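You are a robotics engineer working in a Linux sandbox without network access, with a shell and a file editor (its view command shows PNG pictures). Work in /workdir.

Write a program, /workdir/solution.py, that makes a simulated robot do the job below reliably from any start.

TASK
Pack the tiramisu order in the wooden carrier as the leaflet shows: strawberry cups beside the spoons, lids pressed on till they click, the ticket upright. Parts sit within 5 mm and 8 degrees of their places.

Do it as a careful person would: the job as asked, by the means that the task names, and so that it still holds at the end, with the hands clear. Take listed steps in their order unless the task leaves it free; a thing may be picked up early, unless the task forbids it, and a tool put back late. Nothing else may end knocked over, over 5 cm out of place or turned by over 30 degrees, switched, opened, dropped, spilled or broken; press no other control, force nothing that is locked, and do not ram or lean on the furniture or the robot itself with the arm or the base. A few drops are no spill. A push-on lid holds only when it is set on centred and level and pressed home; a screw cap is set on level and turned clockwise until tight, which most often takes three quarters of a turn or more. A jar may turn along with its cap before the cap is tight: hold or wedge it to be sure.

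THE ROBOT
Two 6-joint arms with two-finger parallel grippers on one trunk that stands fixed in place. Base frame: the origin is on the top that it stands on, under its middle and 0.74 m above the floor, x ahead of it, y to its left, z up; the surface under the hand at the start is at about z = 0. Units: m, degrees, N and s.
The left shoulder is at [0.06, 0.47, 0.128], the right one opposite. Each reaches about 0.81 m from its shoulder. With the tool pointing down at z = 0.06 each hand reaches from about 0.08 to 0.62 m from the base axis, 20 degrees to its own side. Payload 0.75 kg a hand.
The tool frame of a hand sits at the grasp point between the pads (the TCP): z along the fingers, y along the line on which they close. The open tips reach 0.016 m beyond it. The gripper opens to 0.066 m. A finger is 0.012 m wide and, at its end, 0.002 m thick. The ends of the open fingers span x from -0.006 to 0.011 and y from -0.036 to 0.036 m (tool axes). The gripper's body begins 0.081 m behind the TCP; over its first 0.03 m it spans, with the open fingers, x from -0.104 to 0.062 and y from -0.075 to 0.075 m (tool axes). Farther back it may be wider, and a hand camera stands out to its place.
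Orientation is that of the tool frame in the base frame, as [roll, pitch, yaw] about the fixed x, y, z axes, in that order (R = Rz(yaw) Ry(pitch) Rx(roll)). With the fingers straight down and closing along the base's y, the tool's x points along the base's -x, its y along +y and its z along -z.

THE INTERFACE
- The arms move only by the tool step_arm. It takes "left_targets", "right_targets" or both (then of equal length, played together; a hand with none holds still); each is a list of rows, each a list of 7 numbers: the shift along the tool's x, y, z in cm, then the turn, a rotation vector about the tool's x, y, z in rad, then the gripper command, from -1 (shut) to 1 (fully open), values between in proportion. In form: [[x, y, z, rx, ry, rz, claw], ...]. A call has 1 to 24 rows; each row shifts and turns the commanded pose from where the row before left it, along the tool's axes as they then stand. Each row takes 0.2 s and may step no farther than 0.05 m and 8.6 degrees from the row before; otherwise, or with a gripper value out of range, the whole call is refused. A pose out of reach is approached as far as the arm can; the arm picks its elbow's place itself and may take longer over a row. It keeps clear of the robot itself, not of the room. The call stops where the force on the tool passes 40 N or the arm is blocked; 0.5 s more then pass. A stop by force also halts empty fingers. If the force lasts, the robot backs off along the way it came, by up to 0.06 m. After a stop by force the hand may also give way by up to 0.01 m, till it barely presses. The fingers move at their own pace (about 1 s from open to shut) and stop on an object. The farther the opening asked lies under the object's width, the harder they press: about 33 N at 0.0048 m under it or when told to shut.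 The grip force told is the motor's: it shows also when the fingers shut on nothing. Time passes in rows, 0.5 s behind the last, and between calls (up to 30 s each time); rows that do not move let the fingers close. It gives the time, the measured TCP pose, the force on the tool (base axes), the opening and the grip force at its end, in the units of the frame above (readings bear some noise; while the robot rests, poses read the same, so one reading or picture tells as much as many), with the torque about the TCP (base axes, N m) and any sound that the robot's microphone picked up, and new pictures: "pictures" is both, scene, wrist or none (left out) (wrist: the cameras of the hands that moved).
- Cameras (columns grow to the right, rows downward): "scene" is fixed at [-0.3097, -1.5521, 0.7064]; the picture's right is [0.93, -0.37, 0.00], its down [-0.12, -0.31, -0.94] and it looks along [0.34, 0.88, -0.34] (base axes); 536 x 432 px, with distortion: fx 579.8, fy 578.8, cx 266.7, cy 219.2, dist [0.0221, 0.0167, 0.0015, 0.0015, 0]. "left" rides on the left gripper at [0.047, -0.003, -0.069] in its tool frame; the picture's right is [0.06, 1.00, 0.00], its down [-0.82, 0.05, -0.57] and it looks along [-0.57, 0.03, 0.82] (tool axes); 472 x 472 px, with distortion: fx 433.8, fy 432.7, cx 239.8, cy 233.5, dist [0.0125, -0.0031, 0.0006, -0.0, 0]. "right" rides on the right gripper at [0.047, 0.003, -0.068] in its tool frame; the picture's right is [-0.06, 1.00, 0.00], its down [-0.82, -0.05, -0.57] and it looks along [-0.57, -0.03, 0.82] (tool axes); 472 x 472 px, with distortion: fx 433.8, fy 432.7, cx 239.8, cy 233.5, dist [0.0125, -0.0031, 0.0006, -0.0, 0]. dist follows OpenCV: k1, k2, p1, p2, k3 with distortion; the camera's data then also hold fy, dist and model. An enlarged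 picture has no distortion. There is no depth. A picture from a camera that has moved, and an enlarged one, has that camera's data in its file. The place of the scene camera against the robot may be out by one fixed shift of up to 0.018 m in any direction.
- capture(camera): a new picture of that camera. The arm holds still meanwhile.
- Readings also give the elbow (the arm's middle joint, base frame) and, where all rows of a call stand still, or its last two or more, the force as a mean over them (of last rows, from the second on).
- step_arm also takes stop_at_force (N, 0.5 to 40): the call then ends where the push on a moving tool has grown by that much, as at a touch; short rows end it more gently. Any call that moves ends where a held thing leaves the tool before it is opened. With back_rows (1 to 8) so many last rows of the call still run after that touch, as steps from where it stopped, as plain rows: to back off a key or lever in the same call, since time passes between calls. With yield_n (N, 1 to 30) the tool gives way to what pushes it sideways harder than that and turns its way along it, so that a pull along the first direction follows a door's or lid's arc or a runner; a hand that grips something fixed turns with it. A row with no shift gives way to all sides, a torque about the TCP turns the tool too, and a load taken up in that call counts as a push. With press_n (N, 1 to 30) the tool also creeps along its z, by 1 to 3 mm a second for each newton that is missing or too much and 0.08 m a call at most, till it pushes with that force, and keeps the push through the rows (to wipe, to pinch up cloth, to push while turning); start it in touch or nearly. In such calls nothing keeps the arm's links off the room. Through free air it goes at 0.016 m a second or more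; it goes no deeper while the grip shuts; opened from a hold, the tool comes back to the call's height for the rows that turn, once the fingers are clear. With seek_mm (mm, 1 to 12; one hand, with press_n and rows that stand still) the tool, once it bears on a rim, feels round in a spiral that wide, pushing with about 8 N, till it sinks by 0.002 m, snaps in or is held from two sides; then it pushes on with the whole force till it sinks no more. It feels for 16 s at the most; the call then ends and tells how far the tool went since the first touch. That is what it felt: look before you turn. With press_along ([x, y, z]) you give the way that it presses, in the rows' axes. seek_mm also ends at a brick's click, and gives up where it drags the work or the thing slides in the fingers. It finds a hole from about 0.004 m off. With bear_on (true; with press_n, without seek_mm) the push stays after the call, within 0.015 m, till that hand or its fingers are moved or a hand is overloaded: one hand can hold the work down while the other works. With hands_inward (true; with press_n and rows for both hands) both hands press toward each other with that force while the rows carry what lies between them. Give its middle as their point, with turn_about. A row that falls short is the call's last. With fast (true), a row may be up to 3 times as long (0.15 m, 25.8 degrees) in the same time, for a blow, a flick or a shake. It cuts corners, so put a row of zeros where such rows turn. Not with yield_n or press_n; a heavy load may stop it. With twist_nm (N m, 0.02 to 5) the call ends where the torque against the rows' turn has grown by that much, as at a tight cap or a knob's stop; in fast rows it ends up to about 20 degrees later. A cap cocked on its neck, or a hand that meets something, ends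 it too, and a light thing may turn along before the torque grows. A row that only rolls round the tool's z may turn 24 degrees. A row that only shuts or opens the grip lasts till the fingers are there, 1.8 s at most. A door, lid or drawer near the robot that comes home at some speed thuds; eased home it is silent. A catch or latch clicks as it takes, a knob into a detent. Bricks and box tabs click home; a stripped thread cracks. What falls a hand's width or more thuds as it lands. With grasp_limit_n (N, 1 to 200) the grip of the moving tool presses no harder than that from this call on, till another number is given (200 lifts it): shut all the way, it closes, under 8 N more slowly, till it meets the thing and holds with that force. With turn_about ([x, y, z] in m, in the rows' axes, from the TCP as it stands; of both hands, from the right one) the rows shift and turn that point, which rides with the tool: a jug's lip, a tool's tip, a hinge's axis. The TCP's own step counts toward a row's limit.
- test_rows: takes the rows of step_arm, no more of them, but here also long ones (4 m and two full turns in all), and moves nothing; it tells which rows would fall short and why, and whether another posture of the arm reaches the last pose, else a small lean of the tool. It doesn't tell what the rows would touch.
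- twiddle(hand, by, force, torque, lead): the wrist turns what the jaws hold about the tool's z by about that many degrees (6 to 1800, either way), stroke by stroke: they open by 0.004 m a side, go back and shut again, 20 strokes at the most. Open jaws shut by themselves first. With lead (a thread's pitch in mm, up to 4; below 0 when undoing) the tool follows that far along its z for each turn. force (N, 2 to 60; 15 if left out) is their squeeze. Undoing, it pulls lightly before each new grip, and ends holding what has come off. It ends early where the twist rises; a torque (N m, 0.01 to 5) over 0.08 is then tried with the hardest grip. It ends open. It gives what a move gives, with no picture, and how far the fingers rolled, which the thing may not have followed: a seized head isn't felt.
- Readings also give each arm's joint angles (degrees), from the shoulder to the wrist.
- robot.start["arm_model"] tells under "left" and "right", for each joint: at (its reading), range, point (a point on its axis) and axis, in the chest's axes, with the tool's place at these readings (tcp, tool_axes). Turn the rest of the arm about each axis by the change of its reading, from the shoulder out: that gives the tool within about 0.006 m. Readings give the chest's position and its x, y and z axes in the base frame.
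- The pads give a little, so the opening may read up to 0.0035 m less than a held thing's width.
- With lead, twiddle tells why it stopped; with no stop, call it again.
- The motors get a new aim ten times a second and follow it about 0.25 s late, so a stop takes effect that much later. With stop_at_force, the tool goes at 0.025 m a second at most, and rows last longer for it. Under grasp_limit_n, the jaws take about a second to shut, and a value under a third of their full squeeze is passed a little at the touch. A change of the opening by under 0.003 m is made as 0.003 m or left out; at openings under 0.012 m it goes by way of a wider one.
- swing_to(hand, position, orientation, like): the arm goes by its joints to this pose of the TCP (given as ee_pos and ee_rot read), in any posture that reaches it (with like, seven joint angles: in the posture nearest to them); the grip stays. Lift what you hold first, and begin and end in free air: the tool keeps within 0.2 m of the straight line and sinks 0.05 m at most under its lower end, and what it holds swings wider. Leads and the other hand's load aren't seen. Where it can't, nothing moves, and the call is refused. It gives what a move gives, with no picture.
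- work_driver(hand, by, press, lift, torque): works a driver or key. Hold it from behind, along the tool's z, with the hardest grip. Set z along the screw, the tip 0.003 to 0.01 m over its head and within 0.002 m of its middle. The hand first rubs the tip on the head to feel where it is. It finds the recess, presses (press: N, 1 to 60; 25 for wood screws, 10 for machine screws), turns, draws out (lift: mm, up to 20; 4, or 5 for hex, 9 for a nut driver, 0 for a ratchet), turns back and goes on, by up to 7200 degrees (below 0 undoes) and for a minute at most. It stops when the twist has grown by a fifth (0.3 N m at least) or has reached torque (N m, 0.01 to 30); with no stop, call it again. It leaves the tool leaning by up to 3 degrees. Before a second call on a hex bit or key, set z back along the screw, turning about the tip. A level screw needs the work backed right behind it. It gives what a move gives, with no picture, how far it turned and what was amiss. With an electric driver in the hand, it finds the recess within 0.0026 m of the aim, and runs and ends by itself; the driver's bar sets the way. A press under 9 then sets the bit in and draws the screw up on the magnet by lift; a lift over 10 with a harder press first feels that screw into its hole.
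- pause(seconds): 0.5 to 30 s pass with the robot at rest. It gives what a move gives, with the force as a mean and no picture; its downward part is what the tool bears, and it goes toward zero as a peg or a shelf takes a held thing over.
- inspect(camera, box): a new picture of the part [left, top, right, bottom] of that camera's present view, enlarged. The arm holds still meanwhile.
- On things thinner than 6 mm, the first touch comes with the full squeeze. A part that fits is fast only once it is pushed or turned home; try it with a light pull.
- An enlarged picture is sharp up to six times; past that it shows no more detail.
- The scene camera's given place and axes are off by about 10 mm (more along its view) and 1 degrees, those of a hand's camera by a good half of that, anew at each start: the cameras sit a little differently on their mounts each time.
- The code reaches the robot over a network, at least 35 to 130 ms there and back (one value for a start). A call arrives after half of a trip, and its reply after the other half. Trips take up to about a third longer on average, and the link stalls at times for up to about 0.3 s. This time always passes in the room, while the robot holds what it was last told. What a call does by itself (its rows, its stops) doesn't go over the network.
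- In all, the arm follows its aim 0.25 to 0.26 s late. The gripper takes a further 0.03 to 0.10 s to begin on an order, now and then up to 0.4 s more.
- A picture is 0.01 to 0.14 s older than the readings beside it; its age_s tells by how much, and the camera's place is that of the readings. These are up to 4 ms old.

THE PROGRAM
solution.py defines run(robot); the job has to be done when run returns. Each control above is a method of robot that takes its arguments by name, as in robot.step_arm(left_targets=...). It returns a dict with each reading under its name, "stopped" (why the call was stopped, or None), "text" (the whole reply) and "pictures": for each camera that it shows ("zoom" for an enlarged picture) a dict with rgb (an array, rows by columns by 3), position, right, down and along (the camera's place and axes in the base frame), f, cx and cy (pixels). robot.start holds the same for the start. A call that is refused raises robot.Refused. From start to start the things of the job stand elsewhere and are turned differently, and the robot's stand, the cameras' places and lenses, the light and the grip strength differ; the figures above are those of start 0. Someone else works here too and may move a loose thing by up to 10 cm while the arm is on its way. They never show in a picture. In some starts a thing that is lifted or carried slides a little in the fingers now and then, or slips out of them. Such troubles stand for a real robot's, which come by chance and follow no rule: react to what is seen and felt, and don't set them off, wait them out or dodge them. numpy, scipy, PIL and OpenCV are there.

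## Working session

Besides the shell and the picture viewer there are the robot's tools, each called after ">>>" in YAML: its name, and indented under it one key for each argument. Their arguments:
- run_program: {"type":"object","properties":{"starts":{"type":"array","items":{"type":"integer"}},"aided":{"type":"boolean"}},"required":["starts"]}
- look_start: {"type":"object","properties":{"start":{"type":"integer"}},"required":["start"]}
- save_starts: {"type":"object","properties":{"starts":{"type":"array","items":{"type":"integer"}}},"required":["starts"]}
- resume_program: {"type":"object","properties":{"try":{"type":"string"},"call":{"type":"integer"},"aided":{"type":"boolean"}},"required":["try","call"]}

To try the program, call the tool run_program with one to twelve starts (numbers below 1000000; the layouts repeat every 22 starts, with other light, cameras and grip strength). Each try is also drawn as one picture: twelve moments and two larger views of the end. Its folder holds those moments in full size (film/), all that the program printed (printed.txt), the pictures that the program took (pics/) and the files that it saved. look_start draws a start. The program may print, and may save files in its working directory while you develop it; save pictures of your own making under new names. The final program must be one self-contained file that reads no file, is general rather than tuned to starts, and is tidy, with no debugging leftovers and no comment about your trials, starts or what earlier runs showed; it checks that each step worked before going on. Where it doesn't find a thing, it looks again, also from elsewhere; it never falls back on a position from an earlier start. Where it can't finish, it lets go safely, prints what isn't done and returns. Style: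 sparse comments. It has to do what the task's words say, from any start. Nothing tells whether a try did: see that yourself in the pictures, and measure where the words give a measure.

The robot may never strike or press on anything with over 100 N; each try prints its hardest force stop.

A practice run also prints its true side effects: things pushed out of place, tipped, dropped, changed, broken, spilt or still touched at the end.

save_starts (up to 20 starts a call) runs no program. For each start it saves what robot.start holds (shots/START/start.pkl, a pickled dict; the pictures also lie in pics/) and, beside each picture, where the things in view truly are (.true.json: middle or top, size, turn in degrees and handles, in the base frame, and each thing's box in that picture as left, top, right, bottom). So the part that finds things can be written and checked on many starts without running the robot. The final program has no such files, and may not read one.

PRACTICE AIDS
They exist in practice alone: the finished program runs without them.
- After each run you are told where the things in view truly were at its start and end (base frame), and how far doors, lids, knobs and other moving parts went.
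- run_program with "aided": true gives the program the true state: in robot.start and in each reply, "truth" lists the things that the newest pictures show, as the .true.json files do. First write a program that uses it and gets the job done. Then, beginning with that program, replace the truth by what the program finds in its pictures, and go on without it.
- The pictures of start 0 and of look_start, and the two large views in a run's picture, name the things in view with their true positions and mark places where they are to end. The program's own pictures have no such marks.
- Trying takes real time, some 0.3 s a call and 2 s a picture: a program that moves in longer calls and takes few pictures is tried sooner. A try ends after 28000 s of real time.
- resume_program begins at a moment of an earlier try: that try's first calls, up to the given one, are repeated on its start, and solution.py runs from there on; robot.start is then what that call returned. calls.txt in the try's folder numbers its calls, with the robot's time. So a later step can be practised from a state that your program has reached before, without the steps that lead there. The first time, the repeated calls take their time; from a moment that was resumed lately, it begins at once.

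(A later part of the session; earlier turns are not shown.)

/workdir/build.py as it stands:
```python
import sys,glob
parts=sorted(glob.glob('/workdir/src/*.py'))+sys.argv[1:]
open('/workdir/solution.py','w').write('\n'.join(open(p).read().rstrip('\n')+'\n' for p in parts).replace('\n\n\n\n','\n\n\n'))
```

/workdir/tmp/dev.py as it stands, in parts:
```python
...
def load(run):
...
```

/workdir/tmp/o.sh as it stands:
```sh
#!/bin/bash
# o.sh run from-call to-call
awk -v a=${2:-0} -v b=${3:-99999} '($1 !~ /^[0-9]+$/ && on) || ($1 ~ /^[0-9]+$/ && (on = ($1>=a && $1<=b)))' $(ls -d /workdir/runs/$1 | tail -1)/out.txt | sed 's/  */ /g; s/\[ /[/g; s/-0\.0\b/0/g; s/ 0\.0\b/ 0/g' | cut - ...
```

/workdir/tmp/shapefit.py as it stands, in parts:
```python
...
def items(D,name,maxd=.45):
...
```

View /workdir/runs/029_start1/film.png

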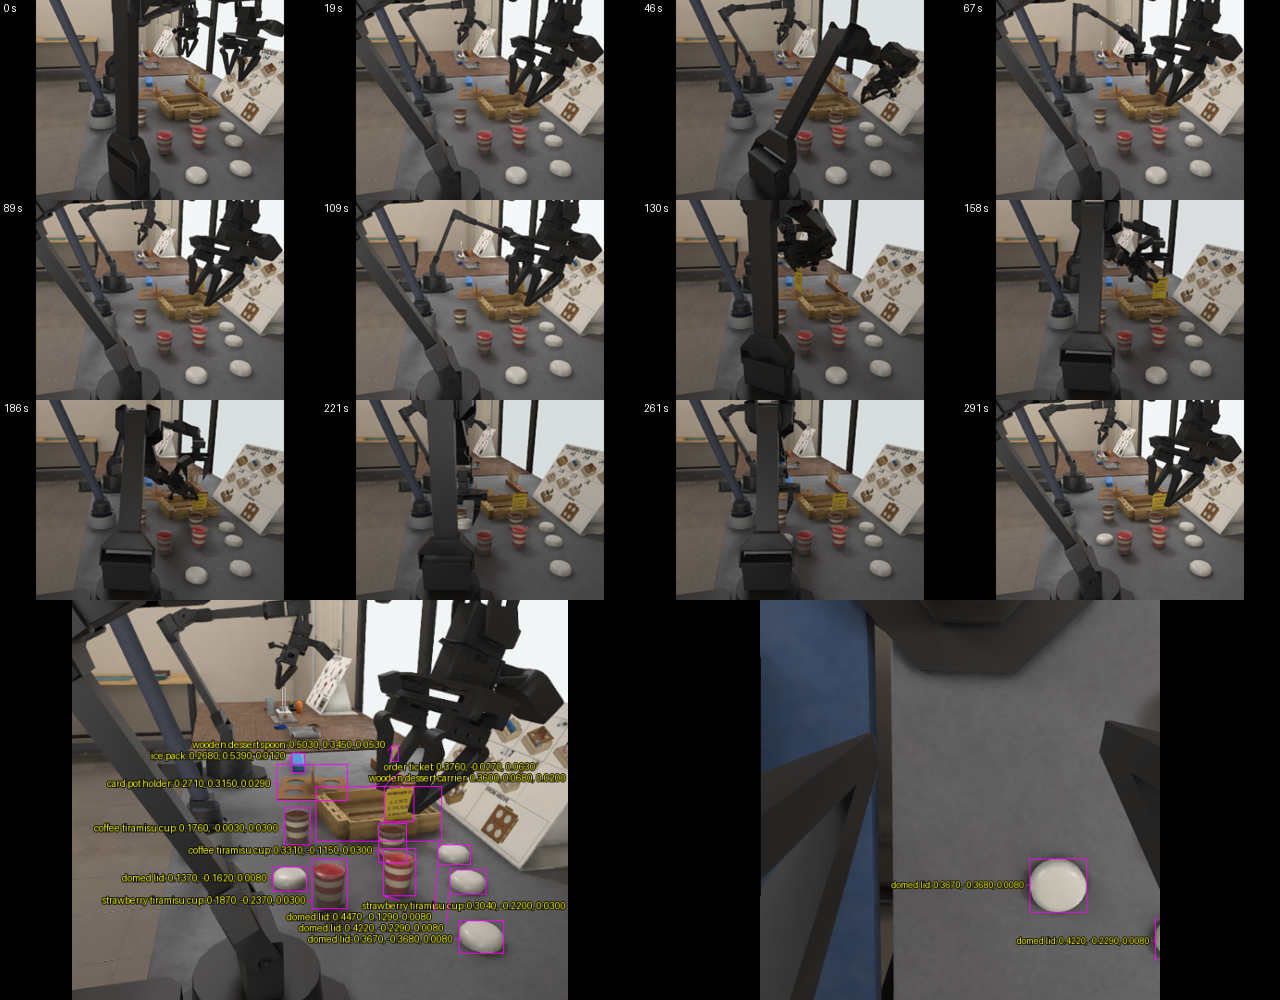

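```bash
cd /workdir; ls runs | wc -l; ls runs | tr '\n' ' '; echo; grep -H "TROUBLE" runs/02[0-9]*/out.txt | sed 's/  */ /g; s/runs.//; s/.out.txt//' | cut -c1-140 | head -70
```

```text
69
002_start1 004_start4 005_start0 006_start0 007_start0 008_start1 009_start0 010_start0 011_start0 012_start0 013_start0 013_start1 013_start17 013_start3 013_start6 014_start0 015_start0 016_start0 017_start0 018_start0 018_start3 019_start3 020_start1 020_start2 020_start5 020_start7 021_start1 021_start2 021_start7 021_start8 022_start2 023_start10 023_start13 023_start16 023_start17 023_start18 023_start24 024_start10 024_start11 024_start12 024_start14 024_start15 024_start19 024_start20 024_start9 025_start12 025_start19 026_start17 026_start18 027_start21 027_start22 027_start25 027_start33 027_start34 027_start39 027_start40 027_start41 028_start23 028_start26 028_start27 028_start28 028_start29 028_start30 028_start35 028_start38 028_start41 028_start44 029_start1 029_start4 
020_start2: 468 664 pick TROUBLE the lid isn't where it was
020_start2: 534 766 pick TROUBLE the right arm is held up
020_start2: 539 779 pick TROUBLE the right arm is held up
020_start2: 545 797 pick TROUBLE the right arm is held up
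020_start2: 545 797 pack TROUBLE the right arm is held up
020_start7: 205 270 place TROUBLE the pot holder won't go in
020_start7: 346 418 place TROUBLE the pot holder won't go in
020_start7: 481 559 place TROUBLE the pot holder won't go in
020_start7: 481 559 pack TROUBLE the pot holder won't go in
021_start2: 230 352 place TROUBLE the right camera has no place to look from
021_start2: 267 408 place TROUBLE the right camera has no place to look from
021_start2: 545 796 pick TROUBLE the right arm is held up
021_start2: 554 821 pick TROUBLE the right arm is held up
021_start2: 563 845 pick TROUBLE the right arm is held up
021_start2: 572 869 pick TROUBLE the right arm is held up
021_start2: 581 891 pick TROUBLE the right arm is held up
021_start2: 581 891 pack TROUBLE the right arm is held up
021_start7: 234 347 place TROUBLE the right camera has no place to look from
021_start7: 274 404 place TROUBLE the right camera has no place to look from
021_start7: 297 441 pick TROUBLE the coffee cup isn't where it was
021_start8: 524 771 pick TROUBLE the spoon isn't where it was
021_start8: 530 781 pick TROUBLE the spoon isn't where it was
021_start8: 536 791 pick TROUBLE the spoon isn't where it was
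021_start8: 542 801 pick TROUBLE the spoon isn't where it was
021_start8: 561 829 place TROUBLE the left arm has no clear way
021_start8: 561 829 pack TROUBLE the left arm has no clear way
023_start10: 523 699 pick TROUBLE the spoon isn't where it was
023_start10: 531 720 pick TROUBLE the spoon isn't where it was
023_start10: 539 739 pick TROUBLE the spoon isn't where it was
023_start10: 547 760 pick TROUBLE the spoon isn't where it was
023_start10: 555 781 pick TROUBLE the spoon isn't where it was
023_start10: 555 781 pack TROUBLE the spoon isn't where it was
023_start17: 181 278 pick TROUBLE the strawberry cup isn't where it was
023_start17: 603 838 pick TROUBLE the spoon isn't where it was
023_start17: 702 980 pick TROUBLE the spoon isn't where it was
023_start17: 801 1112 pick TROUBLE the spoon isn't where it was
023_start17: 980 1336 pick TROUBLE the ticket slipped out of the fingers
024_start10: 53 101 pick TROUBLE the ice pack isn't where it was
024_start10: 61 119 pick TROUBLE the ice pack isn't where it was
024_start11: 861 1194 place TROUBLE the ticket won't go in
024_start11: 989 1341 pick TROUBLE the ticket isn't where it was
024_start11: 995 1352 pick TROUBLE the ticket isn't where it was
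024_start11:1001 1365 pick TROUBLE the ticket isn't where it was
024_start11:1007 1376 pick TROUBLE the ticket isn't where it was
024_start11:1007 1376 pack TROUBLE the ticket isn't where it was
024_start12: 191 286 pick TROUBLE the strawberry cup isn't where it was
024_start19: 793 1024 place TROUBLE the spoon won't go in
027_start22: 63 118 pick TROUBLE the ice pack slipped out of the fingers
027_start22: 403 579 pick TROUBLE the lid isn't where it was
027_start39: 590 789 pick TROUBLE the spoon isn't where it was
027_start39: 690 928 pick TROUBLE the spoon isn't where it was
027_start41: 68 127 track TROUBLE the carrier isn't where it was
027_start41: 68 127 place TROUBLE the carrier isn't where it was
027_start41: 101 180 track TROUBLE the carrier isn't where it was
027_start41: 101 180 place TROUBLE the carrier isn't where it was
027_start41: 136 236 track TROUBLE the carrier isn't where it was
027_start41: 136 236 place TROUBLE the carrier isn't where it was
027_start41: 172 293 track TROUBLE the carrier isn't where it was
027_start41: 172 293 place TROUBLE the carrier isn't where it was
027_start41: 206 349 track TROUBLE the carrier isn't where it was
027_start41: 206 349 place TROUBLE the carrier isn't where it was
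027_start41: 206 349 pack TROUBLE the carrier isn't where it was
028_start28: 477 644 pick TROUBLE the fingers missed the lid
028_start29: 451 613 place TROUBLE the lid can't be brought to its place
028_start30: 356 519 pick TROUBLE the lid isn't where it was
028_start30: 364 537 pick TROUBLE the lid isn't where it was
028_start38: 315 468 pick TROUBLE the fingers missed the lid
028_start38: 332 500 pick TROUBLE the fingers missed the lid
028_start41: 503 710 place TROUBLE the lid can't be brought to its place
028_start41: 765 1075 pick TROUBLE the ticket isn't where it was
```

```bash
cd /workdir; W=200 bash tmp/o.sh 023_start17 960 1000 | head -40; echo; W=200 bash tmp/o.sh 027_start22 50 85 | head -30; echo;  W=200 bash tmp/o.sh 028_start30 352 372 | head -30; echo; W=200 bash tmp/o.sh 027_start22 400 412 | head -30
```

```text
 963 1308 fit#467 r carrie OK 0.92/0.92 190 [-0.1 -0.4 -0.5 0 0 0.1] tru [3.1 -6.0 -0.5] y-0 t0
 963 1308 fit#468 r spoon OK 0.71/0.71 54 [-0.6 -0.3 0 3.1 0.3 0.3] tru [2.1 -4.4 -0.7] y-3 t5
 963 1308 pack ticket 
 964 1312 pick left ticket tilt 48 w2
 966 1317 fit#469 l ticket OK 1.00/1.00 51 [0.9 -1.7 1.1 -1.9 0.2 0.2] tru [2.5 -6.2 0.6] y-0 t2
 978 1332 descend gate 22: 31.3/2.0 28.8/1.3 25.9/1.8 26.8/1.4 22.7/1.0 19.3/0.7 16.1/0.6 13.1/0.6 8.7/1.6 4.5/1.7 -0.6/2.0 [-0.3 0 -0.4]
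 979 1334 shut 0.5 F 28.1
 980 1336 pick TROUBLE the ticket slipped out of the fingers
 980 1336 recover 
 982 1340 search carrier
 986 1350 fit#470 r carrie OK 0.92/0.92 94 [-0.4 -1.0 0.3 0.1 0 0.1] tru [2.3 -5.6 0.3] y-0 t0
 986 1350 search -> True
 986 1350 search rack
 989 1357 fit#471 l rack OK 0.95/0.95 93 [5.9 -0.6 0.1 0 -0.1 -0.5] 
 989 1357 search -> True
 989 1357 pick left ticket tilt -48 w2
 991 1362 fit#472 l ticket OK 0.92/0.92 57 [-3.2 2.6 -0.4 -2.2 -4.3 -1.1] tru [5.3 -7.3 0] y-1 t4

 51 103 fit#135 l ice pa OK 1.00/1.00 61 [-0.1 1.0 0.6 0 0.2 0] tru [-2.2 2.5 0.6] y-180 t0
 61 114 descend gate 14: 24.8/0.5 17.6/0.4 15.3/0.8 12.0/0.6 9.5/1.3 7.3/0.7 5.1/1.5 0.9/1.2 -1.2/0.7 [0.0 -0.1 0]
 62 115 shut 35.6 F 19.3
 63 118 !! step_arm stopped in row 6 (left hand): the held thing left the tool; the commanded pose is now the measured one {}
 63 118 pick TROUBLE the ice pack slipped out of the fingers
 63 118 recover 
 65 122 search carrier
 68 127 fit#136 l carrie OK 1.00/1.00 399 [0 0.6 -0.3 0 -0.1 0] tru [-0.3 1.1 -0.3] y1 t0
 68 127 fit#137 l coffee BAD 0.00/0.35 0 [0.5 -0.1 0 0 0 0] tru [-77.8 70.5 0] y39 t0
 68 127 fit#138 l coffee OK 0.92/0.92 34 [0.5 -1.0 0.4 -0.1 0 0] tru [-0.4 1.0 0.4] y-14 t0
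 68 127 search -> True
 68 127 search ice pack
 70 132 fit#139 l ice pa OK 1.00/1.00 96 [-1.4 2.4 0.3 0.1 0 0.3] tru [-1.4 2.9 0.3] y-179 t0
 70 132 search -> True
 70 132 pick left ice pack tilt 0 w36
 73 138 fit#140 l ice pa OK 1.00/1.00 64 [-0.9 0.8 0.8 0 0 -0.1] tru [-2.4 2.2 0.8] y-179 t0
 84 150 descend gate 14: 24.8/0.2 18.0/1.5 16.5/1.0!-3 13.4/0.4!-5 12.4/0.6 10.1/1.0 8.0/0.4 5.8/0.6 2.4/0.5!3 0/0.6!4 [-0.1 -0.2 0.1]
 85 152 shut 35.6 F 18.0

 354 517 fit#321 r lid OK 0.80/0.99 77 [0.7 0.1 -0.2 0 0 -0.1] tru [-3.5 -0.5 0] y130 t0
 354 517 search -> True
 354 517 pick right lid tilt 0 w56
 356 519 fit#322 r lid BAD 0.54/0.89 52 [-0.2 -0.5 -0.4 -0.1 0.1 0] tru [-3.7 -1.1 -0.2] y130 t0
 356 519 pick TROUBLE the lid isn't where it was
 356 519 recover 
 356 519 search carrier
 359 526 fit#323 l carrie OK 1.00/1.00 420 [0.1 -0.1 0.6 0.1 0.1 0.1] tru [-3.2 -1.0 0.6] y-0 t0
 359 526 search -> True
 359 526 search lid
 362 533 fit#324 r lid OK 1.00/1.00 96 [-0.2 -0.2 0.2 0 0 0] tru [-3.7 -0.8 0.5] y130 t0
 362 533 search -> True
 362 533 pick right lid tilt 0 w56
 364 537 fit#325 r lid BAD 0.55/0.86 53 [-1.0 -0.3 -0.4 -0.1 0 0] tru [-4.8 -1.1 -0.2] y130 t0
 364 537 pick TROUBLE the lid isn't where it was
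 364 537 recover 
 364 537 search carrier
 367 546 fit#326 l carrie OK 1.00/1.00 415 [-0.2 0.1 0.2 0.1 0.2 0] tru [-3.2 -0.9 0.2] y-0 t0
 367 546 search -> True
 367 546 search lid
 370 553 fit#327 r lid OK 1.00/1.00 96 [-0.1 0 0.2 0.1 0 0] tru [-3.8 -0.8 0.5] y130 t0
 370 553 search -> True
 370 553 pick right lid tilt 0 w56
 372 557 fit#328 r lid OK 0.86/0.86 83 [0.6 -1.1 -0.5 0 0.1 -0.1] tru [-3.2 -1.9 -0.2] y130 t0

 401 577 fit#274 r lid OK 1.00/1.00 96 [0.3 0.1 -0.7 0 0.1 0] tru [0.6 1.9 -0.4] y82 t0
 401 577 search -> True
 401 577 pick right lid tilt 0 w56
 403 579 fit#275 r lid BAD 0.59/0.75 50 [-0.3 0.1 -0.4 0 0 -0.2] tru [0.3 2.1 -0.2] y82 t0
 403 579 pick TROUBLE the lid isn't where it was
 403 579 recover 
 403 579 search carrier
 406 587 fit#276 l carrie OK 1.00/1.00 378 [0.8 -0.6 0 0.1 0 0.1] tru [-1.3 1.0 0] y1 t0
 406 587 search -> True
 406 587 search lid
 409 595 fit#277 r lid OK 0.98/0.98 94 [0.1 -0.7 -0.5 0 0.1 0] tru [0.7 1.3 -0.2] y82 t0
 409 595 search -> True
 409 595 pick right lid tilt 0 w56
 411 597 fit#278 r lid OK 0.86/0.86 76 [-0.1 -0.3 -0.6 0 0 0.1] tru [0.7 1.0 -0.4] y82 t0
```

```bash
cd /workdir; cat > tmp/moved.py <<'EOF'
import pickle,glob,sys,numpy as np,os
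N={'carrier':1,'ice':1,'holder':1,'coffee':2,'straw':2,'lid':4,'spoon':4,'ticket':1}
Z={'carrier':.02,'ice':.012,'holder':.029,'coffee':.03,'straw':.03,'lid':.008,'spoon':.053,'ticket':.049}
for d in sorted(glob.glob('/workdir/runs/'+sys.argv[1])):
    if not os.path.exists(d+'/log.pkl'): continue
    L=pickle.load(open(d+'/log.pkl','rb')); C={k:[] for k in N}; car=None; any_=False
    for i,(n,k,r) in enumerate(L):
        tr=r.get('truth')
        if not tr: continue
        any_=True; tr=tr['things'] if isinstance(tr,dict) else tr
        for t in tr:
            key=[k for k in N if k in t['name']]
            if not key: continue
            key=key[0]; c=np.array(t['centre'])
            if key=='carrier': car=c
            elif abs(c[2]-Z[key])>.0012 or (car is not None and np.hypot(*(c-car)[:2])<.125): continue
            if all(np.hypot(*(c-o)[:2])>.008 for _,o in C[key]): C[key].append((i,c))
    if any_: print(os.path.basename(d),len(L),{k:[(i,*(c[:2]*1e3).round().astype(int).tolist()) for i,c in v] for k,v in C.items() if len(v)>N[k]} or '',end='; ')
EOF
python3 tmp/moved.py '02[0-9]*'
```

```text
020_start1 720 ; 020_start2 546 {'carrier': [(0, 347, 70), (187, 338, 70), (190, 330, 72), (385, 319, 72), (388, 309, 74), (389, 291, 75), (393, 278, 72), (437, 254, 77), (444, 224, 71), (453, 225, 79), (516, 216, 76), (518, 206, 74)], 'lid': [(0, 196, -367), (0, 327, -422), (0, 468, -123), (0, 381, -300), (373, 473, 44), (499, 386, 130)]}; 020_start5 689 {'holder': [(0, 285, 364), (41, 348, 370)]}; 020_start7 482 {'carrier': [(0, 316, 90), (83, 324, 89)]}; 021_start1 728 ; 021_start2 583 ; 021_start7 900 {'coffee': [(0, 263, -105), (0, 377, -75), (296, 373, -131)]}; 021_start8 580 ; 023_start10 557 ; 023_start13 800 ; 023_start16 785 ; 023_start17 1064 {'straw':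 [(0, 242, -302), (0, 338, -334), (180, 345, -397)]}; 023_start18 841 ; 023_start24 758 {'coffee': [(0, 295, -92), (0, 387, -120), (26, 304, -147)]}; 024_start10 754 ; 024_start11 1009 ; 024_start12 832 {'straw': [(0, 236, -111), (0, 273, -267), (190, 205, -70)]}; 024_start14 757 ; 024_start15 754 ; 024_start19 982 {'holder': [(0, 259, 366), (41, 316, 351)]}; 024_start20 725 ; 024_start9 755 ; 027_start21 759 ; 027_start22 851 ; 027_start25 752 ; 027_start33 788 ; 027_start34 781 ; 027_start39 882 ; 027_start40 784 ; 027_start41 222 ; 028_start23 755 ; 028_start26 732 ; 028_start27 752 ; 028_start28 803 ; 028_start29 825 ; 028_start30 801 {'holder': [(0, 254, 306), (37, 313, 294)]}; 028_start35 757 ; 028_start38 817 ; 028_start41 815 ; 028_start44 754 ; 029_start1 190 {'coffee': [(0, 140, -35), (0, 331, -115), (184, 176, -3)], 'lid': [(0, 240, -374), (0, 367, -368), (0, 447, -129), (0, 422, -229), (150, 137, -162)]}; 029_start4 191 {'coffee': [(0, 281, -172), (0, 380, -139), (185, 175, -81)], 'lid': [(0, 183, -365), (0, 385, -353), (0, 468, -106), (0, 478, -218), (153, 455, 1)]}; 
```

```bash
cd /workdir; python3 build.py tmp/logger.py; cp -r src tmp/src_030
```

```text
(no output)
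```

>>> run_program:
  starts: [45,46,47,48,49,50,51,52,53,54,55,56]
  aided: true

```text
start 45: the program ran to its end; ended at 1060 s after 761 calls; force stops 0; side effects: none; picture: runs/030_start45/film.png
truly, at the start (base frame, m): wooden dessert carrier middle [0.36, 0.069, 0.02], turned -175.0 degrees; ice pack middle [0.267, 0.539, 0.012], turned -97.0 degrees; card pot holder middle [0.27, 0.315, 0.029], turned -103.0 degrees; coffee tiramisu cup middle [0.14, -0.035, 0.03], turned -154.0 degrees; strawberry tiramisu cup middle [0.187, -0.237, 0.03], turned 122.0 degrees; coffee tiramisu cup middle [0.331, -0.115, 0.03], turned 14.0 degrees; strawberry tiramisu cup middle [0.304, -0.22, 0.03], turned 91.0 degrees; wooden dessert spoon middle [0.502, 0.465, 0.053], turned -90.0 degrees; wooden dessert spoon middle [0.502, 0.425, 0.053], turned -90.0 degrees; wooden dessert spoon middle [0.497, 0.385, 0.053], turned -90.0 degrees; wooden dessert spoon middle [0.502, 0.345, 0.053], turned -90.0 degrees; order ticket middle [0.501, 0.265, 0.049], turned -90.0 degrees; domed lid middle [0.367, -0.368, 0.008], turned 106.0 degrees; domed lid middle [0.447, -0.129, 0.008], turned 115.0 degrees; domed lid middle [0.422, -0.229, 0.008], turned -13.0 degrees; leaflet middle [0.634, 0.006, 0.133], turned -91.0 degrees
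truly, at the end (base frame, m): wooden dessert carrier middle [0.36, 0.069, 0.02], turned -175.0 degrees; ice pack middle [0.369, 0.077, 0.017], turned -175.0 degrees; card pot holder middle [0.37, 0.077, 0.06], turned 5.0 degrees; coffee tiramisu cup middle [0.416, 0.034, 0.035], turned -117.0 degrees; strawberry tiramisu cup middle [0.324, 0.121, 0.035], turned 125.0 degrees; coffee tiramisu cup middle [0.407, 0.129, 0.035], turned 4.0 degrees; strawberry tiramisu cup middle [0.331, 0.026, 0.035], turned 111.0 degrees; wooden dessert spoon middle [0.264, 0.009, 0.055], turned -175.0 degrees; wooden dessert spoon middle [0.262, 0.045, 0.055], turned -175.0 degrees; wooden dessert spoon middle [0.257, 0.09, 0.055], turned -175.0 degrees; wooden dessert spoon middle [0.254, 0.124, 0.055], turned -175.0 degrees; order ticket middle [0.378, -0.024, 0.063], turned -175.0 degrees; domed lid middle [0.331, 0.026, 0.066], turned 146.0 degrees; domed lid middle [0.407, 0.129, 0.066], turned -175.0 degrees; domed lid middle [0.324, 0.121, 0.066], turned -166.0 degrees; domed lid middle [0.416, 0.034, 0.066], turned -8.0 degrees

start 46: the program ran to its end; ended at 1072 s after 811 calls; force stops 0; side effects: none; picture: runs/030_start46/film.png
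truly, at the start (base frame, m): wooden dessert carrier middle [0.347, 0.07, 0.02], turned -90.0 degrees; ice pack middle [0.292, 0.588, 0.012], turned 2.0 degrees; card pot holder middle [0.281, 0.342, 0.029], turned -69.0 degrees; coffee tiramisu cup middle [0.295, -0.092, 0.03], turned -135.0 degrees; strawberry tiramisu cup middle [0.171, -0.188, 0.03], turned 94.0 degrees; coffee tiramisu cup middle [0.387, -0.12, 0.03], turned -125.0 degrees; strawberry tiramisu cup middle [0.25, -0.215, 0.03], turned -124.0 degrees; wooden dessert spoon middle [0.502, 0.465, 0.053], turned -90.0 degrees; wooden dessert spoon middle [0.502, 0.425, 0.053], turned -90.0 degrees; wooden dessert spoon middle [0.497, 0.385, 0.053], turned -90.0 degrees; wooden dessert spoon middle [0.502, 0.345, 0.053], turned -90.0 degrees; order ticket middle [0.501, 0.265, 0.049], turned -90.0 degrees; domed lid middle [0.196, -0.367, 0.008], turned 55.0 degrees; domed lid middle [0.327, -0.422, 0.008], turned 140.0 degrees; domed lid middle [0.468, -0.123, 0.008], turned -77.0 degrees; domed lid middle [0.381, -0.3, 0.008], turned -4.0 degrees
truly, at the end (base frame, m): wooden dessert carrier middle [0.347, 0.07, 0.02], turned -90.0 degrees; ice pack middle [0.34, 0.08, 0.017], turned -90.0 degrees; card pot holder middle [0.34, 0.082, 0.06], turned -90.0 degrees; coffee tiramisu cup middle [0.388, 0.124, 0.035], turned -76.0 degrees; strawberry tiramisu cup middle [0.389, 0.041, 0.035], turned -41.0 degrees; coffee tiramisu cup middle [0.293, 0.124, 0.035], turned -155.0 degrees; strawberry tiramisu cup middle [0.294, 0.04, 0.035], turned -140.0 degrees; wooden dessert spoon middle [0.363, -0.029, 0.055], turned -90.0 degrees; wooden dessert spoon middle [0.318, -0.03, 0.055], turned -90.0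 degrees; wooden dessert spoon middle [0.402, -0.03, 0.055], turned -90.0 degrees; wooden dessert spoon middle [0.283, -0.03, 0.055], turned -90.0 degrees; order ticket middle [0.444, 0.08, 0.063], turned -90.0 degrees; domed lid middle [0.293, 0.124, 0.066], turned -66.0 degrees; domed lid middle [0.389, 0.042, 0.066], turned -176.0 degrees; domed lid middle [0.388, 0.124, 0.066], turned -123.0 degrees; domed lid middle [0.294, 0.04, 0.066], turned 10.0 degrees

start 47: the program ran to its end; ended at 1048 s after 812 calls; force stops 0; side effects: none; picture: runs/030_start47/film.png
truly, at the start (base frame, m): wooden dessert carrier middle [0.297, -0.032, 0.02], turned -88.0 degrees; ice pack middle [0.266, 0.441, 0.012], turned 152.0 degrees; card pot holder middle [0.215, 0.226, 0.029], turned 64.0 degrees; coffee tiramisu cup middle [0.072, -0.297, 0.03], turned 131.0 degrees; strawberry tiramisu cup middle [0.205, -0.402, 0.03], turned 117.0 degrees; coffee tiramisu cup middle [0.122, -0.089, 0.03], turned -38.0 degrees; strawberry tiramisu cup middle [0.197, -0.258, 0.03], turned -157.0 degrees; wooden dessert spoon middle [0.402, 0.365, 0.053], turned -90.0 degrees; wooden dessert spoon middle [0.402, 0.325, 0.053], turned -90.0 degrees; wooden dessert spoon middle [0.397, 0.285, 0.053], turned -90.0 degrees; wooden dessert spoon middle [0.403, 0.245, 0.053], turned -90.0 degrees; domed lid middle [0.413, -0.431, 0.008], turned -118.0 degrees; domed lid middle [0.373, -0.224, 0.008], turned -60.0 degrees; domed lid middle [0.361, -0.344, 0.008], turned -78.0 degrees; leaflet middle [0.536, -0.1, 0.133], turned -90.0 degrees
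truly, at the end (base frame, m): wooden dessert carrier middle [0.297, -0.032, 0.02], turned -88.0 degrees; card pot holder middle [0.288, -0.023, 0.06], turned 92.0 degrees; coffee tiramisu cup middle [0.334, 0.022, 0.035], turned 89.0 degrees; strawberry tiramisu cup middle [0.241, -0.067, 0.035], turned 120.0 degrees; coffee tiramisu cup middle [0.239, 0.018, 0.035], turned 24.0 degrees; strawberry tiramisu cup middle [0.337, -0.062, 0.035], turned 161.0 degrees; wooden dessert spoon middle [0.236, -0.135, 0.055], turned -87.0 degrees; wooden dessert spoon middle [0.356, -0.129, 0.055], turned -88.0 degrees; wooden dessert spoon middle [0.277, -0.133, 0.055], turned -88.0 degrees; wooden dessert spoon middle [0.312, -0.132, 0.055], turned -88.0 degrees; order ticket middle [0.392, -0.019, 0.063], turned -88.0 degrees; domed lid middle [0.239, 0.018, 0.066], turned 30.0 degrees; domed lid middle [0.334, 0.022, 0.066], turned -70.0 degrees; domed lid middle [0.337, -0.062, 0.066], turned -72.0 degrees; domed lid middle [0.241, -0.067, 0.066], turned -61.0 degrees

start 48: the program ran to its end; ended at 1069 s after 768 calls; force stops 0; side effects: none; picture: runs/030_start48/film.png
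truly, at the start (base frame, m): wooden dessert carrier middle [0.261, 0.065, 0.02], turned 150.0 degrees; ice pack middle [0.4, 0.549, 0.012], turned -124.0 degrees; card pot holder middle [0.358, 0.335, 0.029], turned -93.0 degrees; coffee tiramisu cup middle [0.281, -0.172, 0.03], turned 110.0 degrees; strawberry tiramisu cup middle [0.191, -0.209, 0.03], turned 34.0 degrees; coffee tiramisu cup middle [0.38, -0.139, 0.03], turned -16.0 degrees; strawberry tiramisu cup middle [0.379, -0.244, 0.03], turned 12.0 degrees; wooden dessert spoon middle [0.502, 0.465, 0.053], turned -90.0 degrees; wooden dessert spoon middle [0.502, 0.425, 0.053], turned -90.0 degrees; wooden dessert spoon middle [0.497, 0.385, 0.053], turned -90.0 degrees; wooden dessert spoon middle [0.502, 0.345, 0.053], turned -90.0 degrees; order ticket middle [0.501, 0.265, 0.049], turned -90.0 degrees; domed lid middle [0.183, -0.365, 0.008], turned -7.0 degrees; domed lid middle [0.385, -0.353, 0.008], turned 87.0 degrees; domed lid middle [0.468, -0.106, 0.008], turned -124.0 degrees; domed lid middle [0.478, -0.218, 0.008], turned -90.0 degrees
truly, at the end (base frame, m): wooden dessert carrier middle [0.261, 0.066, 0.02], turned 150.0 degrees; ice pack middle [0.273, 0.067, 0.017], turned 150.0 degrees; card pot holder middle [0.273, 0.067, 0.06], turned -30.0 degrees; strawberry tiramisu cup middle [0.212, 0.046, 0.035], turned 50.0 degrees; coffee tiramisu cup middle [0.286, 0.004, 0.035], turned 0.0 degrees; strawberry tiramisu cup middle [0.262, 0.13, 0.035], turned 58.0 degrees; wooden dessert spoon middle [0.147, 0.068, 0.055], turned 150.0 degrees; wooden dessert spoon middle [0.166, 0.102, 0.055], turned 150.0 degrees; wooden dessert spoon middle [0.187, 0.137, 0.055], turned 150.0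 degrees; wooden dessert spoon middle [0.207, 0.172, 0.055], turned 150.0 degrees; order ticket middle [0.222, -0.024, 0.062], turned 150.0 degrees; domed lid middle [0.334, 0.089, 0.066], turned 175.0 degrees; domed lid middle [0.286, 0.004, 0.066], turned 147.0 degrees; domed lid middle [0.212, 0.046, 0.066], turned -95.0 degrees; domed lid middle [0.262, 0.131, 0.067], turned -42.0 degrees; bread tray middle [0.255, -0.81, 0.015], turned -90.0 degrees

start 49: the program ran to its end; ended at 1043 s after 741 calls; force stops 0; side effects: none; picture: runs/030_start49/film.png
truly, at the start (base frame, m): wooden dessert carrier middle [0.294, 0.089, 0.02], turned 101.0 degrees; ice pack middle [0.372, 0.597, 0.012], turned 128.0 degrees; card pot holder middle [0.285, 0.364, 0.029], turned -139.0 degrees; coffee tiramisu cup middle [0.185, -0.124, 0.03], turned 108.0 degrees; strawberry tiramisu cup middle [0.269, -0.167, 0.03], turned -69.0 degrees; coffee tiramisu cup middle [0.367, -0.131, 0.03], turned 0.0 degrees; strawberry tiramisu cup middle [0.377, -0.219, 0.03], turned 52.0 degrees; wooden dessert spoon middle [0.502, 0.465, 0.053], turned -90.0 degrees; wooden dessert spoon middle [0.502, 0.425, 0.053], turned -90.0 degrees; wooden dessert spoon middle [0.497, 0.385, 0.053], turned -90.0 degrees; wooden dessert spoon middle [0.502, 0.345, 0.053], turned -90.0 degrees; order ticket middle [0.501, 0.265, 0.049], turned -90.0 degrees; domed lid middle [0.158, -0.286, 0.008], turned -85.0 degrees; domed lid middle [0.274, -0.385, 0.008], turned 158.0 degrees; domed lid middle [0.454, -0.115, 0.008], turned -84.0 degrees; domed lid middle [0.471, -0.243, 0.008], turned -123.0 degrees
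truly, at the end (base frame, m): wooden dessert carrier middle [0.294, 0.089, 0.02], turned 101.0 degrees; ice pack middle [0.303, 0.081, 0.017], turned 101.0 degrees; card pot holder middle [0.303, 0.082, 0.06], turned 101.0 degrees; coffee tiramisu cup middle [0.262, 0.031, 0.035], turned -4.0 degrees; strawberry tiramisu cup middle [0.248, 0.113, 0.035], turned 49.0 degrees; wooden dessert spoon middle [0.225, 0.178, 0.055], turned -79.0 degrees; wooden dessert spoon middle [0.339, 0.201, 0.055], turned -79.0 degrees; order ticket middle [0.204, 0.061, 0.063], turned 101.0 degrees; domed lid middle [0.262, 0.031, 0.066], turned -104.0 degrees; domed lid middle [0.248, 0.113, 0.066], turned -74.0 degrees; bread tray middle [0.255, -0.81, 0.015], turned -90.0 degrees

start 50: the program ran to its end; ended at 1069 s after 819 calls; force stops 0; side effects: none; picture: runs/030_start50/film.png
truly, at the start (base frame, m): wooden dessert carrier middle [0.311, 0.013, 0.02], turned 45.0 degrees; ice pack middle [0.352, 0.523, 0.012], turned -145.0 degrees; card pot holder middle [0.25, 0.328, 0.029], turned 115.0 degrees; coffee tiramisu cup middle [0.238, -0.181, 0.03], turned -97.0 degrees; strawberry tiramisu cup middle [0.084, -0.15, 0.03], turned 135.0 degrees; coffee tiramisu cup middle [0.32, -0.185, 0.03], turned -10.0 degrees; strawberry tiramisu cup middle [0.295, -0.312, 0.03], turned 106.0 degrees; wooden dessert spoon middle [0.453, 0.415, 0.053], turned -90.0 degrees; wooden dessert spoon middle [0.453, 0.375, 0.053], turned -90.0 degrees; wooden dessert spoon middle [0.447, 0.335, 0.053], turned -90.0 degrees; wooden dessert spoon middle [0.453, 0.295, 0.053], turned -90.0 degrees; order ticket middle [0.452, 0.215, 0.049], turned -90.0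 degrees; domed lid middle [0.205, -0.368, 0.008], turned 75.0 degrees; domed lid middle [0.207, -0.484, 0.008], turned -10.0 degrees; domed lid middle [0.429, -0.19, 0.008], turned -80.0 degrees; domed lid middle [0.415, -0.309, 0.008], turned -8.0 degrees
truly, at the end (base frame, m): wooden dessert carrier middle [0.311, 0.013, 0.02], turned 45.0 degrees; ice pack middle [0.307, 0.001, 0.017], turned 45.0 degrees; card pot holder middle [0.309, 0.001, 0.06], turned 45.0 degrees; coffee tiramisu cup middle [0.245, 0.005, 0.035], turned -38.0 degrees; strawberry tiramisu cup middle [0.306, 0.066, 0.035], turned -179.0 degrees; order ticket middle [0.234, 0.075, 0.062], turned 45.0 degrees; domed lid middle [0.245, 0.005, 0.066], turned 135.0 degrees; domed lid middle [0.313, -0.062, 0.066], turned 66.0 degrees; domed lid middle [0.306, 0.066, 0.066], turned 52.0 degrees

start 51: the program ran to its end; ended at 1070 s after 796 calls; force stops 0; side effects: none; picture: runs/030_start51/film.png
truly, at the start (base frame, m): wooden dessert carrier middle [0.316, 0.09, 0.02], turned -92.0 degrees; ice pack middle [0.474, 0.524, 0.012], turned -176.0 degrees; card pot holder middle [0.254, 0.366, 0.029], turned 178.0 degrees; coffee tiramisu cup middle [0.263, -0.105, 0.03], turned 74.0 degrees; coffee tiramisu cup middle [0.377, -0.075, 0.03], turned -38.0 degrees; strawberry tiramisu cup middle [0.29, -0.191, 0.03], turned 42.0 degrees; wooden dessert spoon middle [0.502, 0.465, 0.053], turned -90.0 degrees; wooden dessert spoon middle [0.502, 0.425, 0.053], turned -90.0 degrees; wooden dessert spoon middle [0.497, 0.385, 0.053], turned -90.0 degrees; wooden dessert spoon middle [0.502, 0.345, 0.053], turned -90.0 degrees; order ticket middle [0.501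, 0.265, 0.049], turned -90.0 degrees; domed lid middle [0.122, -0.318, 0.008], turned -135.0 degrees; domed lid middle [0.433, -0.328, 0.008], turned 5.0 degrees; domed lid middle [0.474, -0.068, 0.008], turned 89.0 degrees; domed lid middle [0.429, -0.219, 0.008], turned 174.0 degrees; leaflet middle [0.628, 0.012, 0.133], turned -92.0 degrees
truly, at the end (base frame, m): wooden dessert carrier middle [0.316, 0.093, 0.02], turned -93.0 degrees; card pot holder middle [0.31, 0.105, 0.06], turned 87.0 degrees; coffee tiramisu cup middle [0.265, 0.15, 0.035], turned 102.0 degrees; strawberry tiramisu cup middle [0.258, 0.064, 0.035], turned 73.0 degrees; coffee tiramisu cup middle [0.359, 0.143, 0.035], turned 19.0 degrees; strawberry tiramisu cup middle [0.355, 0.06, 0.035], turned -67.0 degrees; wooden dessert spoon middle [0.366, -0.009, 0.055], turned -93.0 degrees; wooden dessert spoon middle [0.326, -0.008, 0.055], turned -93.0 degrees; wooden dessert spoon middle [0.282, -0.006, 0.055], turned -93.0 degrees; wooden dessert spoon middle [0.246, -0.003, 0.055], turned -93.0 degrees; order ticket middle [0.409, 0.099, 0.062], turned -93.0 degrees; domed lid middle [0.355, 0.06, 0.066], turned 88.0 degrees; domed lid middle [0.265, 0.15, 0.066], turned 70.0 degrees; domed lid middle [0.359, 0.143, 0.066], turned 150.0 degrees; domed lid middle [0.258, 0.064, 0.066], turned -151.0 degrees; bread tray middle [0.255, -0.81, 0.015], turned -90.0 degrees

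start 52: the program ran to its end; ended at 1080 s after 800 calls; force stops 0; side effects: none; picture: runs/030_start52/film.png
truly, at the start (base frame, m): wooden dessert carrier middle [0.319, 0.066, 0.02], turned -84.0 degrees; ice pack middle [0.279, 0.536, 0.012], turned 113.0 degrees; card pot holder middle [0.254, 0.306, 0.029], turned -94.0 degrees; coffee tiramisu cup middle [0.134, -0.011, 0.03], turned -67.0 degrees; strawberry tiramisu cup middle [0.128, -0.147, 0.03], turned -24.0 degrees; coffee tiramisu cup middle [0.227, -0.124, 0.03], turned 32.0 degrees; strawberry tiramisu cup middle [0.326, -0.119, 0.03], turned 17.0 degrees; wooden dessert spoon middle [0.452, 0.465, 0.053], turned -90.0 degrees; wooden dessert spoon middle [0.452, 0.425, 0.053], turned -90.0 degrees; wooden dessert spoon middle [0.447, 0.385, 0.053], turned -90.0 degrees; wooden dessert spoon middle [0.452, 0.345, 0.053], turned -90.0 degrees; order ticket middle [0.451, 0.265, 0.049], turned -90.0 degrees; domed lid middle [0.178, -0.285, 0.008], turned -130.0 degrees; domed lid middle [0.335, -0.424, 0.008], turned -36.0 degrees; domed lid middle [0.425, -0.139, 0.008], turned 172.0 degrees; domed lid middle [0.396, -0.313, 0.008], turned -174.0 degrees
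truly, at the end (base frame, m): wooden dessert carrier middle [0.319, 0.066, 0.02], turned -84.0 degrees; card pot holder middle [0.311, 0.077, 0.06], turned -84.0 degrees; strawberry tiramisu cup middle [0.268, 0.031, 0.035], turned -63.0 degrees; coffee tiramisu cup middle [0.259, 0.115, 0.035], turned 23.0 degrees; strawberry tiramisu cup middle [0.363, 0.039, 0.035], turned -23.0 degrees; wooden dessert spoon middle [0.344, -0.031, 0.055], turned -84.0 degrees; wooden dessert spoon middle [0.3, -0.035, 0.055], turned -84.0 degrees; wooden dessert spoon middle [0.265, -0.039, 0.055], turned -84.0 degrees; order ticket middle [0.41, 0.087, 0.062], turned -84.0 degrees; domed lid middle [0.268, 0.031, 0.066], turned -49.0 degrees; domed lid middle [0.259, 0.115, 0.066], turned 44.0 degrees; domed lid middle [0.363, 0.039, 0.066], turned 149.0 degrees; domed lid middle [0.355, 0.123, 0.066], turned 163.0 degrees; bread tray middle [0.205, -0.81, 0.015], turned -90.0 degrees

start 53: the program ran to its end; ended at 1126 s after 789 calls; force stops 0; side effects: none; picture: runs/030_start53/film.png
truly, at the start (base frame, m): wooden dessert carrier middle [0.321, 0.073, 0.02], turned 178.0 degrees; ice pack middle [0.406, 0.521, 0.012], turned 122.0 degrees; card pot holder middle [0.318, 0.297, 0.029], turned -82.0 degrees; coffee tiramisu cup middle [0.231, -0.09, 0.03], turned 154.0 degrees; strawberry tiramisu cup middle [0.143, -0.165, 0.03], turned 62.0 degrees; coffee tiramisu cup middle [0.347, -0.148, 0.03], turned 6.0 degrees; strawberry tiramisu cup middle [0.308, -0.291, 0.03], turned 128.0 degrees; wooden dessert spoon middle [0.503, 0.465, 0.053], turned -90.0 degrees; wooden dessert spoon middle [0.503, 0.425, 0.053], turned -90.0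 degrees; wooden dessert spoon middle [0.497, 0.385, 0.053], turned -90.0 degrees; wooden dessert spoon middle [0.503, 0.345, 0.053], turned -90.0 degrees; order ticket middle [0.502, 0.265, 0.049], turned -90.0 degrees; domed lid middle [0.151, -0.348, 0.008], turned 98.0 degrees; domed lid middle [0.363, -0.391, 0.008], turned 12.0 degrees; domed lid middle [0.457, -0.107, 0.008], turned -111.0 degrees; domed lid middle [0.464, -0.271, 0.008], turned 72.0 degrees
truly, at the end (base frame, m): wooden dessert carrier middle [0.321, 0.073, 0.02], turned 178.0 degrees; ice pack middle [0.331, 0.079, 0.017], turned -2.0 degrees; card pot holder middle [0.331, 0.08, 0.06], turned -2.0 degrees; coffee tiramisu cup middle [0.376, 0.127, 0.035], turned 167.0 degrees; strawberry tiramisu cup middle [0.286, 0.033, 0.035], turned 57.0 degrees; coffee tiramisu cup middle [0.372, 0.03, 0.035], turned 17.0 degrees; strawberry tiramisu cup middle [0.29, 0.13, 0.035], turned -130.0 degrees; wooden dessert spoon middle [0.22, 0.021, 0.055], turned 178.0 degrees; wooden dessert spoon middle [0.222, 0.06, 0.055], turned 178.0 degrees; wooden dessert spoon middle [0.223, 0.106, 0.055], turned 178.0 degrees; wooden dessert spoon middle [0.223, 0.145, 0.055], turned 178.0 degrees; order ticket middle [0.328, -0.024, 0.063], turned 178.0 degrees; domed lid middle [0.376, 0.127, 0.066], turned -67.0 degrees; domed lid middle [0.286, 0.033, 0.066], turned 48.0 degrees; domed lid middle [0.29, 0.13, 0.066], turned -38.0 degrees; domed lid middle [0.372, 0.03, 0.066], turned 103.0 degrees

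start 54: the program ran to its end; ended at 1040 s after 787 calls; force stops 0; side effects: none; picture: runs/030_start54/film.png
truly, at the start (base frame, m): wooden dessert carrier middle [0.319, -0.011, 0.02], turned -91.0 degrees; ice pack middle [0.488, 0.473, 0.012], turned 12.0 degrees; card pot holder middle [0.251, 0.264, 0.029], turned 180.0 degrees; coffee tiramisu cup middle [0.109, -0.093, 0.03], turned -162.0 degrees; strawberry tiramisu cup middle [0.268, -0.292, 0.03], turned 105.0 degrees; coffee tiramisu cup middle [0.352, -0.233, 0.03], turned -84.0 degrees; strawberry tiramisu cup middle [0.355, -0.379, 0.03], turned -117.0 degrees; wooden dessert spoon middle [0.503, 0.365, 0.053], turned -90.0 degrees; wooden dessert spoon middle [0.503, 0.325, 0.053], turned -90.0 degrees; wooden dessert spoon middle [0.497, 0.285, 0.053], turned -90.0 degrees; wooden dessert spoon middle [0.503, 0.245, 0.053], turned -90.0 degrees; order ticket middle [0.502, 0.165, 0.049], turned -90.0 degrees; domed lid middle [0.25, -0.413, 0.008], turned -74.0 degrees; domed lid middle [0.325, -0.529, 0.008], turned 36.0 degrees; domed lid middle [0.477, -0.218, 0.008], turned -106.0 degrees; domed lid middle [0.443, -0.327, 0.008], turned 148.0 degrees
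truly, at the end (base frame, m): wooden dessert carrier middle [0.319, -0.011, 0.02], turned -91.0 degrees; ice pack middle [0.312, -0.002, 0.017], turned -91.0 degrees; card pot holder middle [0.312, -0.001, 0.06], turned 89.0 degrees; coffee tiramisu cup middle [0.266, 0.043, 0.035], turned 123.0 degrees; strawberry tiramisu cup middle [0.262, -0.043, 0.035], turned 89.0 degrees; coffee tiramisu cup middle [0.361, 0.039, 0.035], turned -100.0 degrees; strawberry tiramisu cup middle [0.358, -0.044, 0.035], turned -118.0 degrees; wooden dessert spoon middle [0.248, -0.109, 0.055], turned -91.0 degrees; wooden dessert spoon middle [0.368, -0.112, 0.055], turned -91.0 degrees; wooden dessert spoon middle [0.293, -0.111, 0.055], turned -91.0 degrees; wooden dessert spoon middle [0.333, -0.111, 0.055], turned -91.0 degrees; order ticket middle [0.416, -0.004, 0.063], turned -91.0 degrees; domed lid middle [0.358, -0.044, 0.066], turned -60.0 degrees; domed lid middle [0.262, -0.043, 0.066], turned 90.0 degrees; domed lid middle [0.361, 0.039, 0.066], turned -92.0 degrees; domed lid middle [0.266, 0.043, 0.066], turned 162.0 degrees

start 55: the program ran to its end; ended at 1143 s after 799 calls; force stops 0; side effects: none; picture: runs/030_start55/film.png
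truly, at the start (base frame, m): wooden dessert carrier middle [0.313, 0.079, 0.02], turned -88.0 degrees; ice pack middle [0.295, 0.536, 0.012], turned 32.0 degrees; card pot holder middle [0.314, 0.343, 0.029], turned -68.0 degrees; coffee tiramisu cup middle [0.194, -0.116, 0.03], turned -59.0 degrees; strawberry tiramisu cup middle [0.073, -0.227, 0.03], turned 42.0 degrees; coffee tiramisu cup middle [0.311, -0.129, 0.03], turned 49.0 degrees; strawberry tiramisu cup middle [0.374, -0.229, 0.03], turned -19.0 degrees; wooden dessert spoon middle [0.502, 0.465, 0.053], turned -90.0 degrees; wooden dessert spoon middle [0.502, 0.425, 0.053], turned -90.0 degrees; wooden dessert spoon middle [0.497, 0.385, 0.053], turned -90.0 degrees; wooden dessert spoon middle [0.502, 0.345, 0.053], turned -90.0 degrees; order ticket middle [0.501, 0.265, 0.049], turned -90.0 degrees; domed lid middle [0.198, -0.294, 0.008], turned 154.0 degrees; domed lid middle [0.295, -0.356, 0.008], turned 145.0 degrees; domed lid middle [0.421, -0.131, 0.008], turned 6.0 degrees; domed lid middle [0.445, -0.321, 0.008], turned -158.0 degrees
truly, at the end (base frame, m): wooden dessert carrier middle [0.313, 0.08, 0.02], turned -88.0 degrees; card pot holder middle [0.305, 0.09, 0.06], turned -88.0 degrees; coffee tiramisu cup middle [0.352, 0.135, 0.035], turned 18.0 degrees; strawberry tiramisu cup middle [0.354, 0.051, 0.035], turned -105.0 degrees; coffee tiramisu cup middle [0.256, 0.13, 0.035], turned 83.0 degrees; strawberry tiramisu cup middle [0.258, 0.048, 0.035], turned -16.0 degrees; wooden dessert spoon middle [0.328, -0.02, 0.055], turned -88.0 degrees; wooden dessert spoon middle [0.288, -0.021, 0.055], turned -88.0 degrees; wooden dessert spoon middle [0.248, -0.024, 0.055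], turned -88.0 degrees; order ticket middle [0.409, 0.093, 0.063], turned -88.0 degrees; domed lid middle [0.256, 0.13, 0.066], turned -36.0 degrees; domed lid middle [0.258, 0.048, 0.066], turned 163.0 degrees; domed lid middle [0.354, 0.051, 0.066], turned -21.0 degrees; domed lid middle [0.352, 0.135, 0.066], turned 175.0 degrees; bread tray middle [0.255, -0.81, 0.015], turned -90.0 degrees

start 56: the program ran to its end; ended at 1073 s after 801 calls; force stops 0; side effects: none; picture: runs/030_start56/film.png
truly, at the start (base frame, m): wooden dessert carrier middle [0.308, 0.069, 0.02], turned -98.0 degrees; ice pack middle [0.393, 0.576, 0.012], turned 10.0 degrees; card pot holder middle [0.291, 0.362, 0.029], turned -95.0 degrees; coffee tiramisu cup middle [0.11, -0.005, 0.03], turned 3.0 degrees; strawberry tiramisu cup middle [0.236, -0.111, 0.03], turned -73.0 degrees; coffee tiramisu cup middle [0.476, -0.049, 0.03], turned -150.0 degrees; strawberry tiramisu cup middle [0.273, -0.267, 0.03], turned 6.0 degrees; wooden dessert spoon middle [0.503, 0.465, 0.053], turned -90.0 degrees; wooden dessert spoon middle [0.503, 0.425, 0.053], turned -90.0 degrees; wooden dessert spoon middle [0.497, 0.385, 0.053], turned -90.0 degrees; wooden dessert spoon middle [0.503, 0.345, 0.053], turned -90.0 degrees; order ticket middle [0.502, 0.265, 0.049], turned -90.0 degrees; domed lid middle [0.407, -0.374, 0.008], turned -81.0 degrees; domed lid middle [0.435, -0.183, 0.008], turned -82.0 degrees; domed lid middle [0.499, -0.292, 0.008], turned -82.0 degrees; leaflet middle [0.639, -0.02, 0.133], turned -90.0 degrees
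truly, at the end (base frame, m): wooden dessert carrier middle [0.313, 0.073, 0.02], turned -96.0 degrees; card pot holder middle [0.307, 0.084, 0.06], turned -95.0 degrees; strawberry tiramisu cup middle [0.255, 0.046, 0.035], turned -95.0 degrees; coffee tiramisu cup middle [0.265, 0.13, 0.035], turned -126.0 degrees; strawberry tiramisu cup middle [0.351, 0.039, 0.035], turned -30.0 degrees; wooden dessert spoon middle [0.353, -0.03, 0.055], turned -96.0 degrees; wooden dessert spoon middle [0.319, -0.028, 0.055], turned -96.0 degrees; wooden dessert spoon middle [0.275, -0.024, 0.055], turned -96.0 degrees; wooden dessert spoon middle [0.235, -0.02, 0.055], turned -95.0 degrees; order ticket middle [0.411, 0.073, 0.062], turned -96.0 degrees; domed lid middle [0.265, 0.13, 0.066], turned 59.0 degrees; domed lid middle [0.351, 0.039, 0.066], turned 17.0 degrees; domed lid middle [0.255, 0.046, 0.066], turned -88.0 degrees; domed lid middle [0.357, 0.123, 0.066], turned -115.0 degrees; bread tray middle [0.255, -0.81, 0.015], turned -90.0 degrees
```

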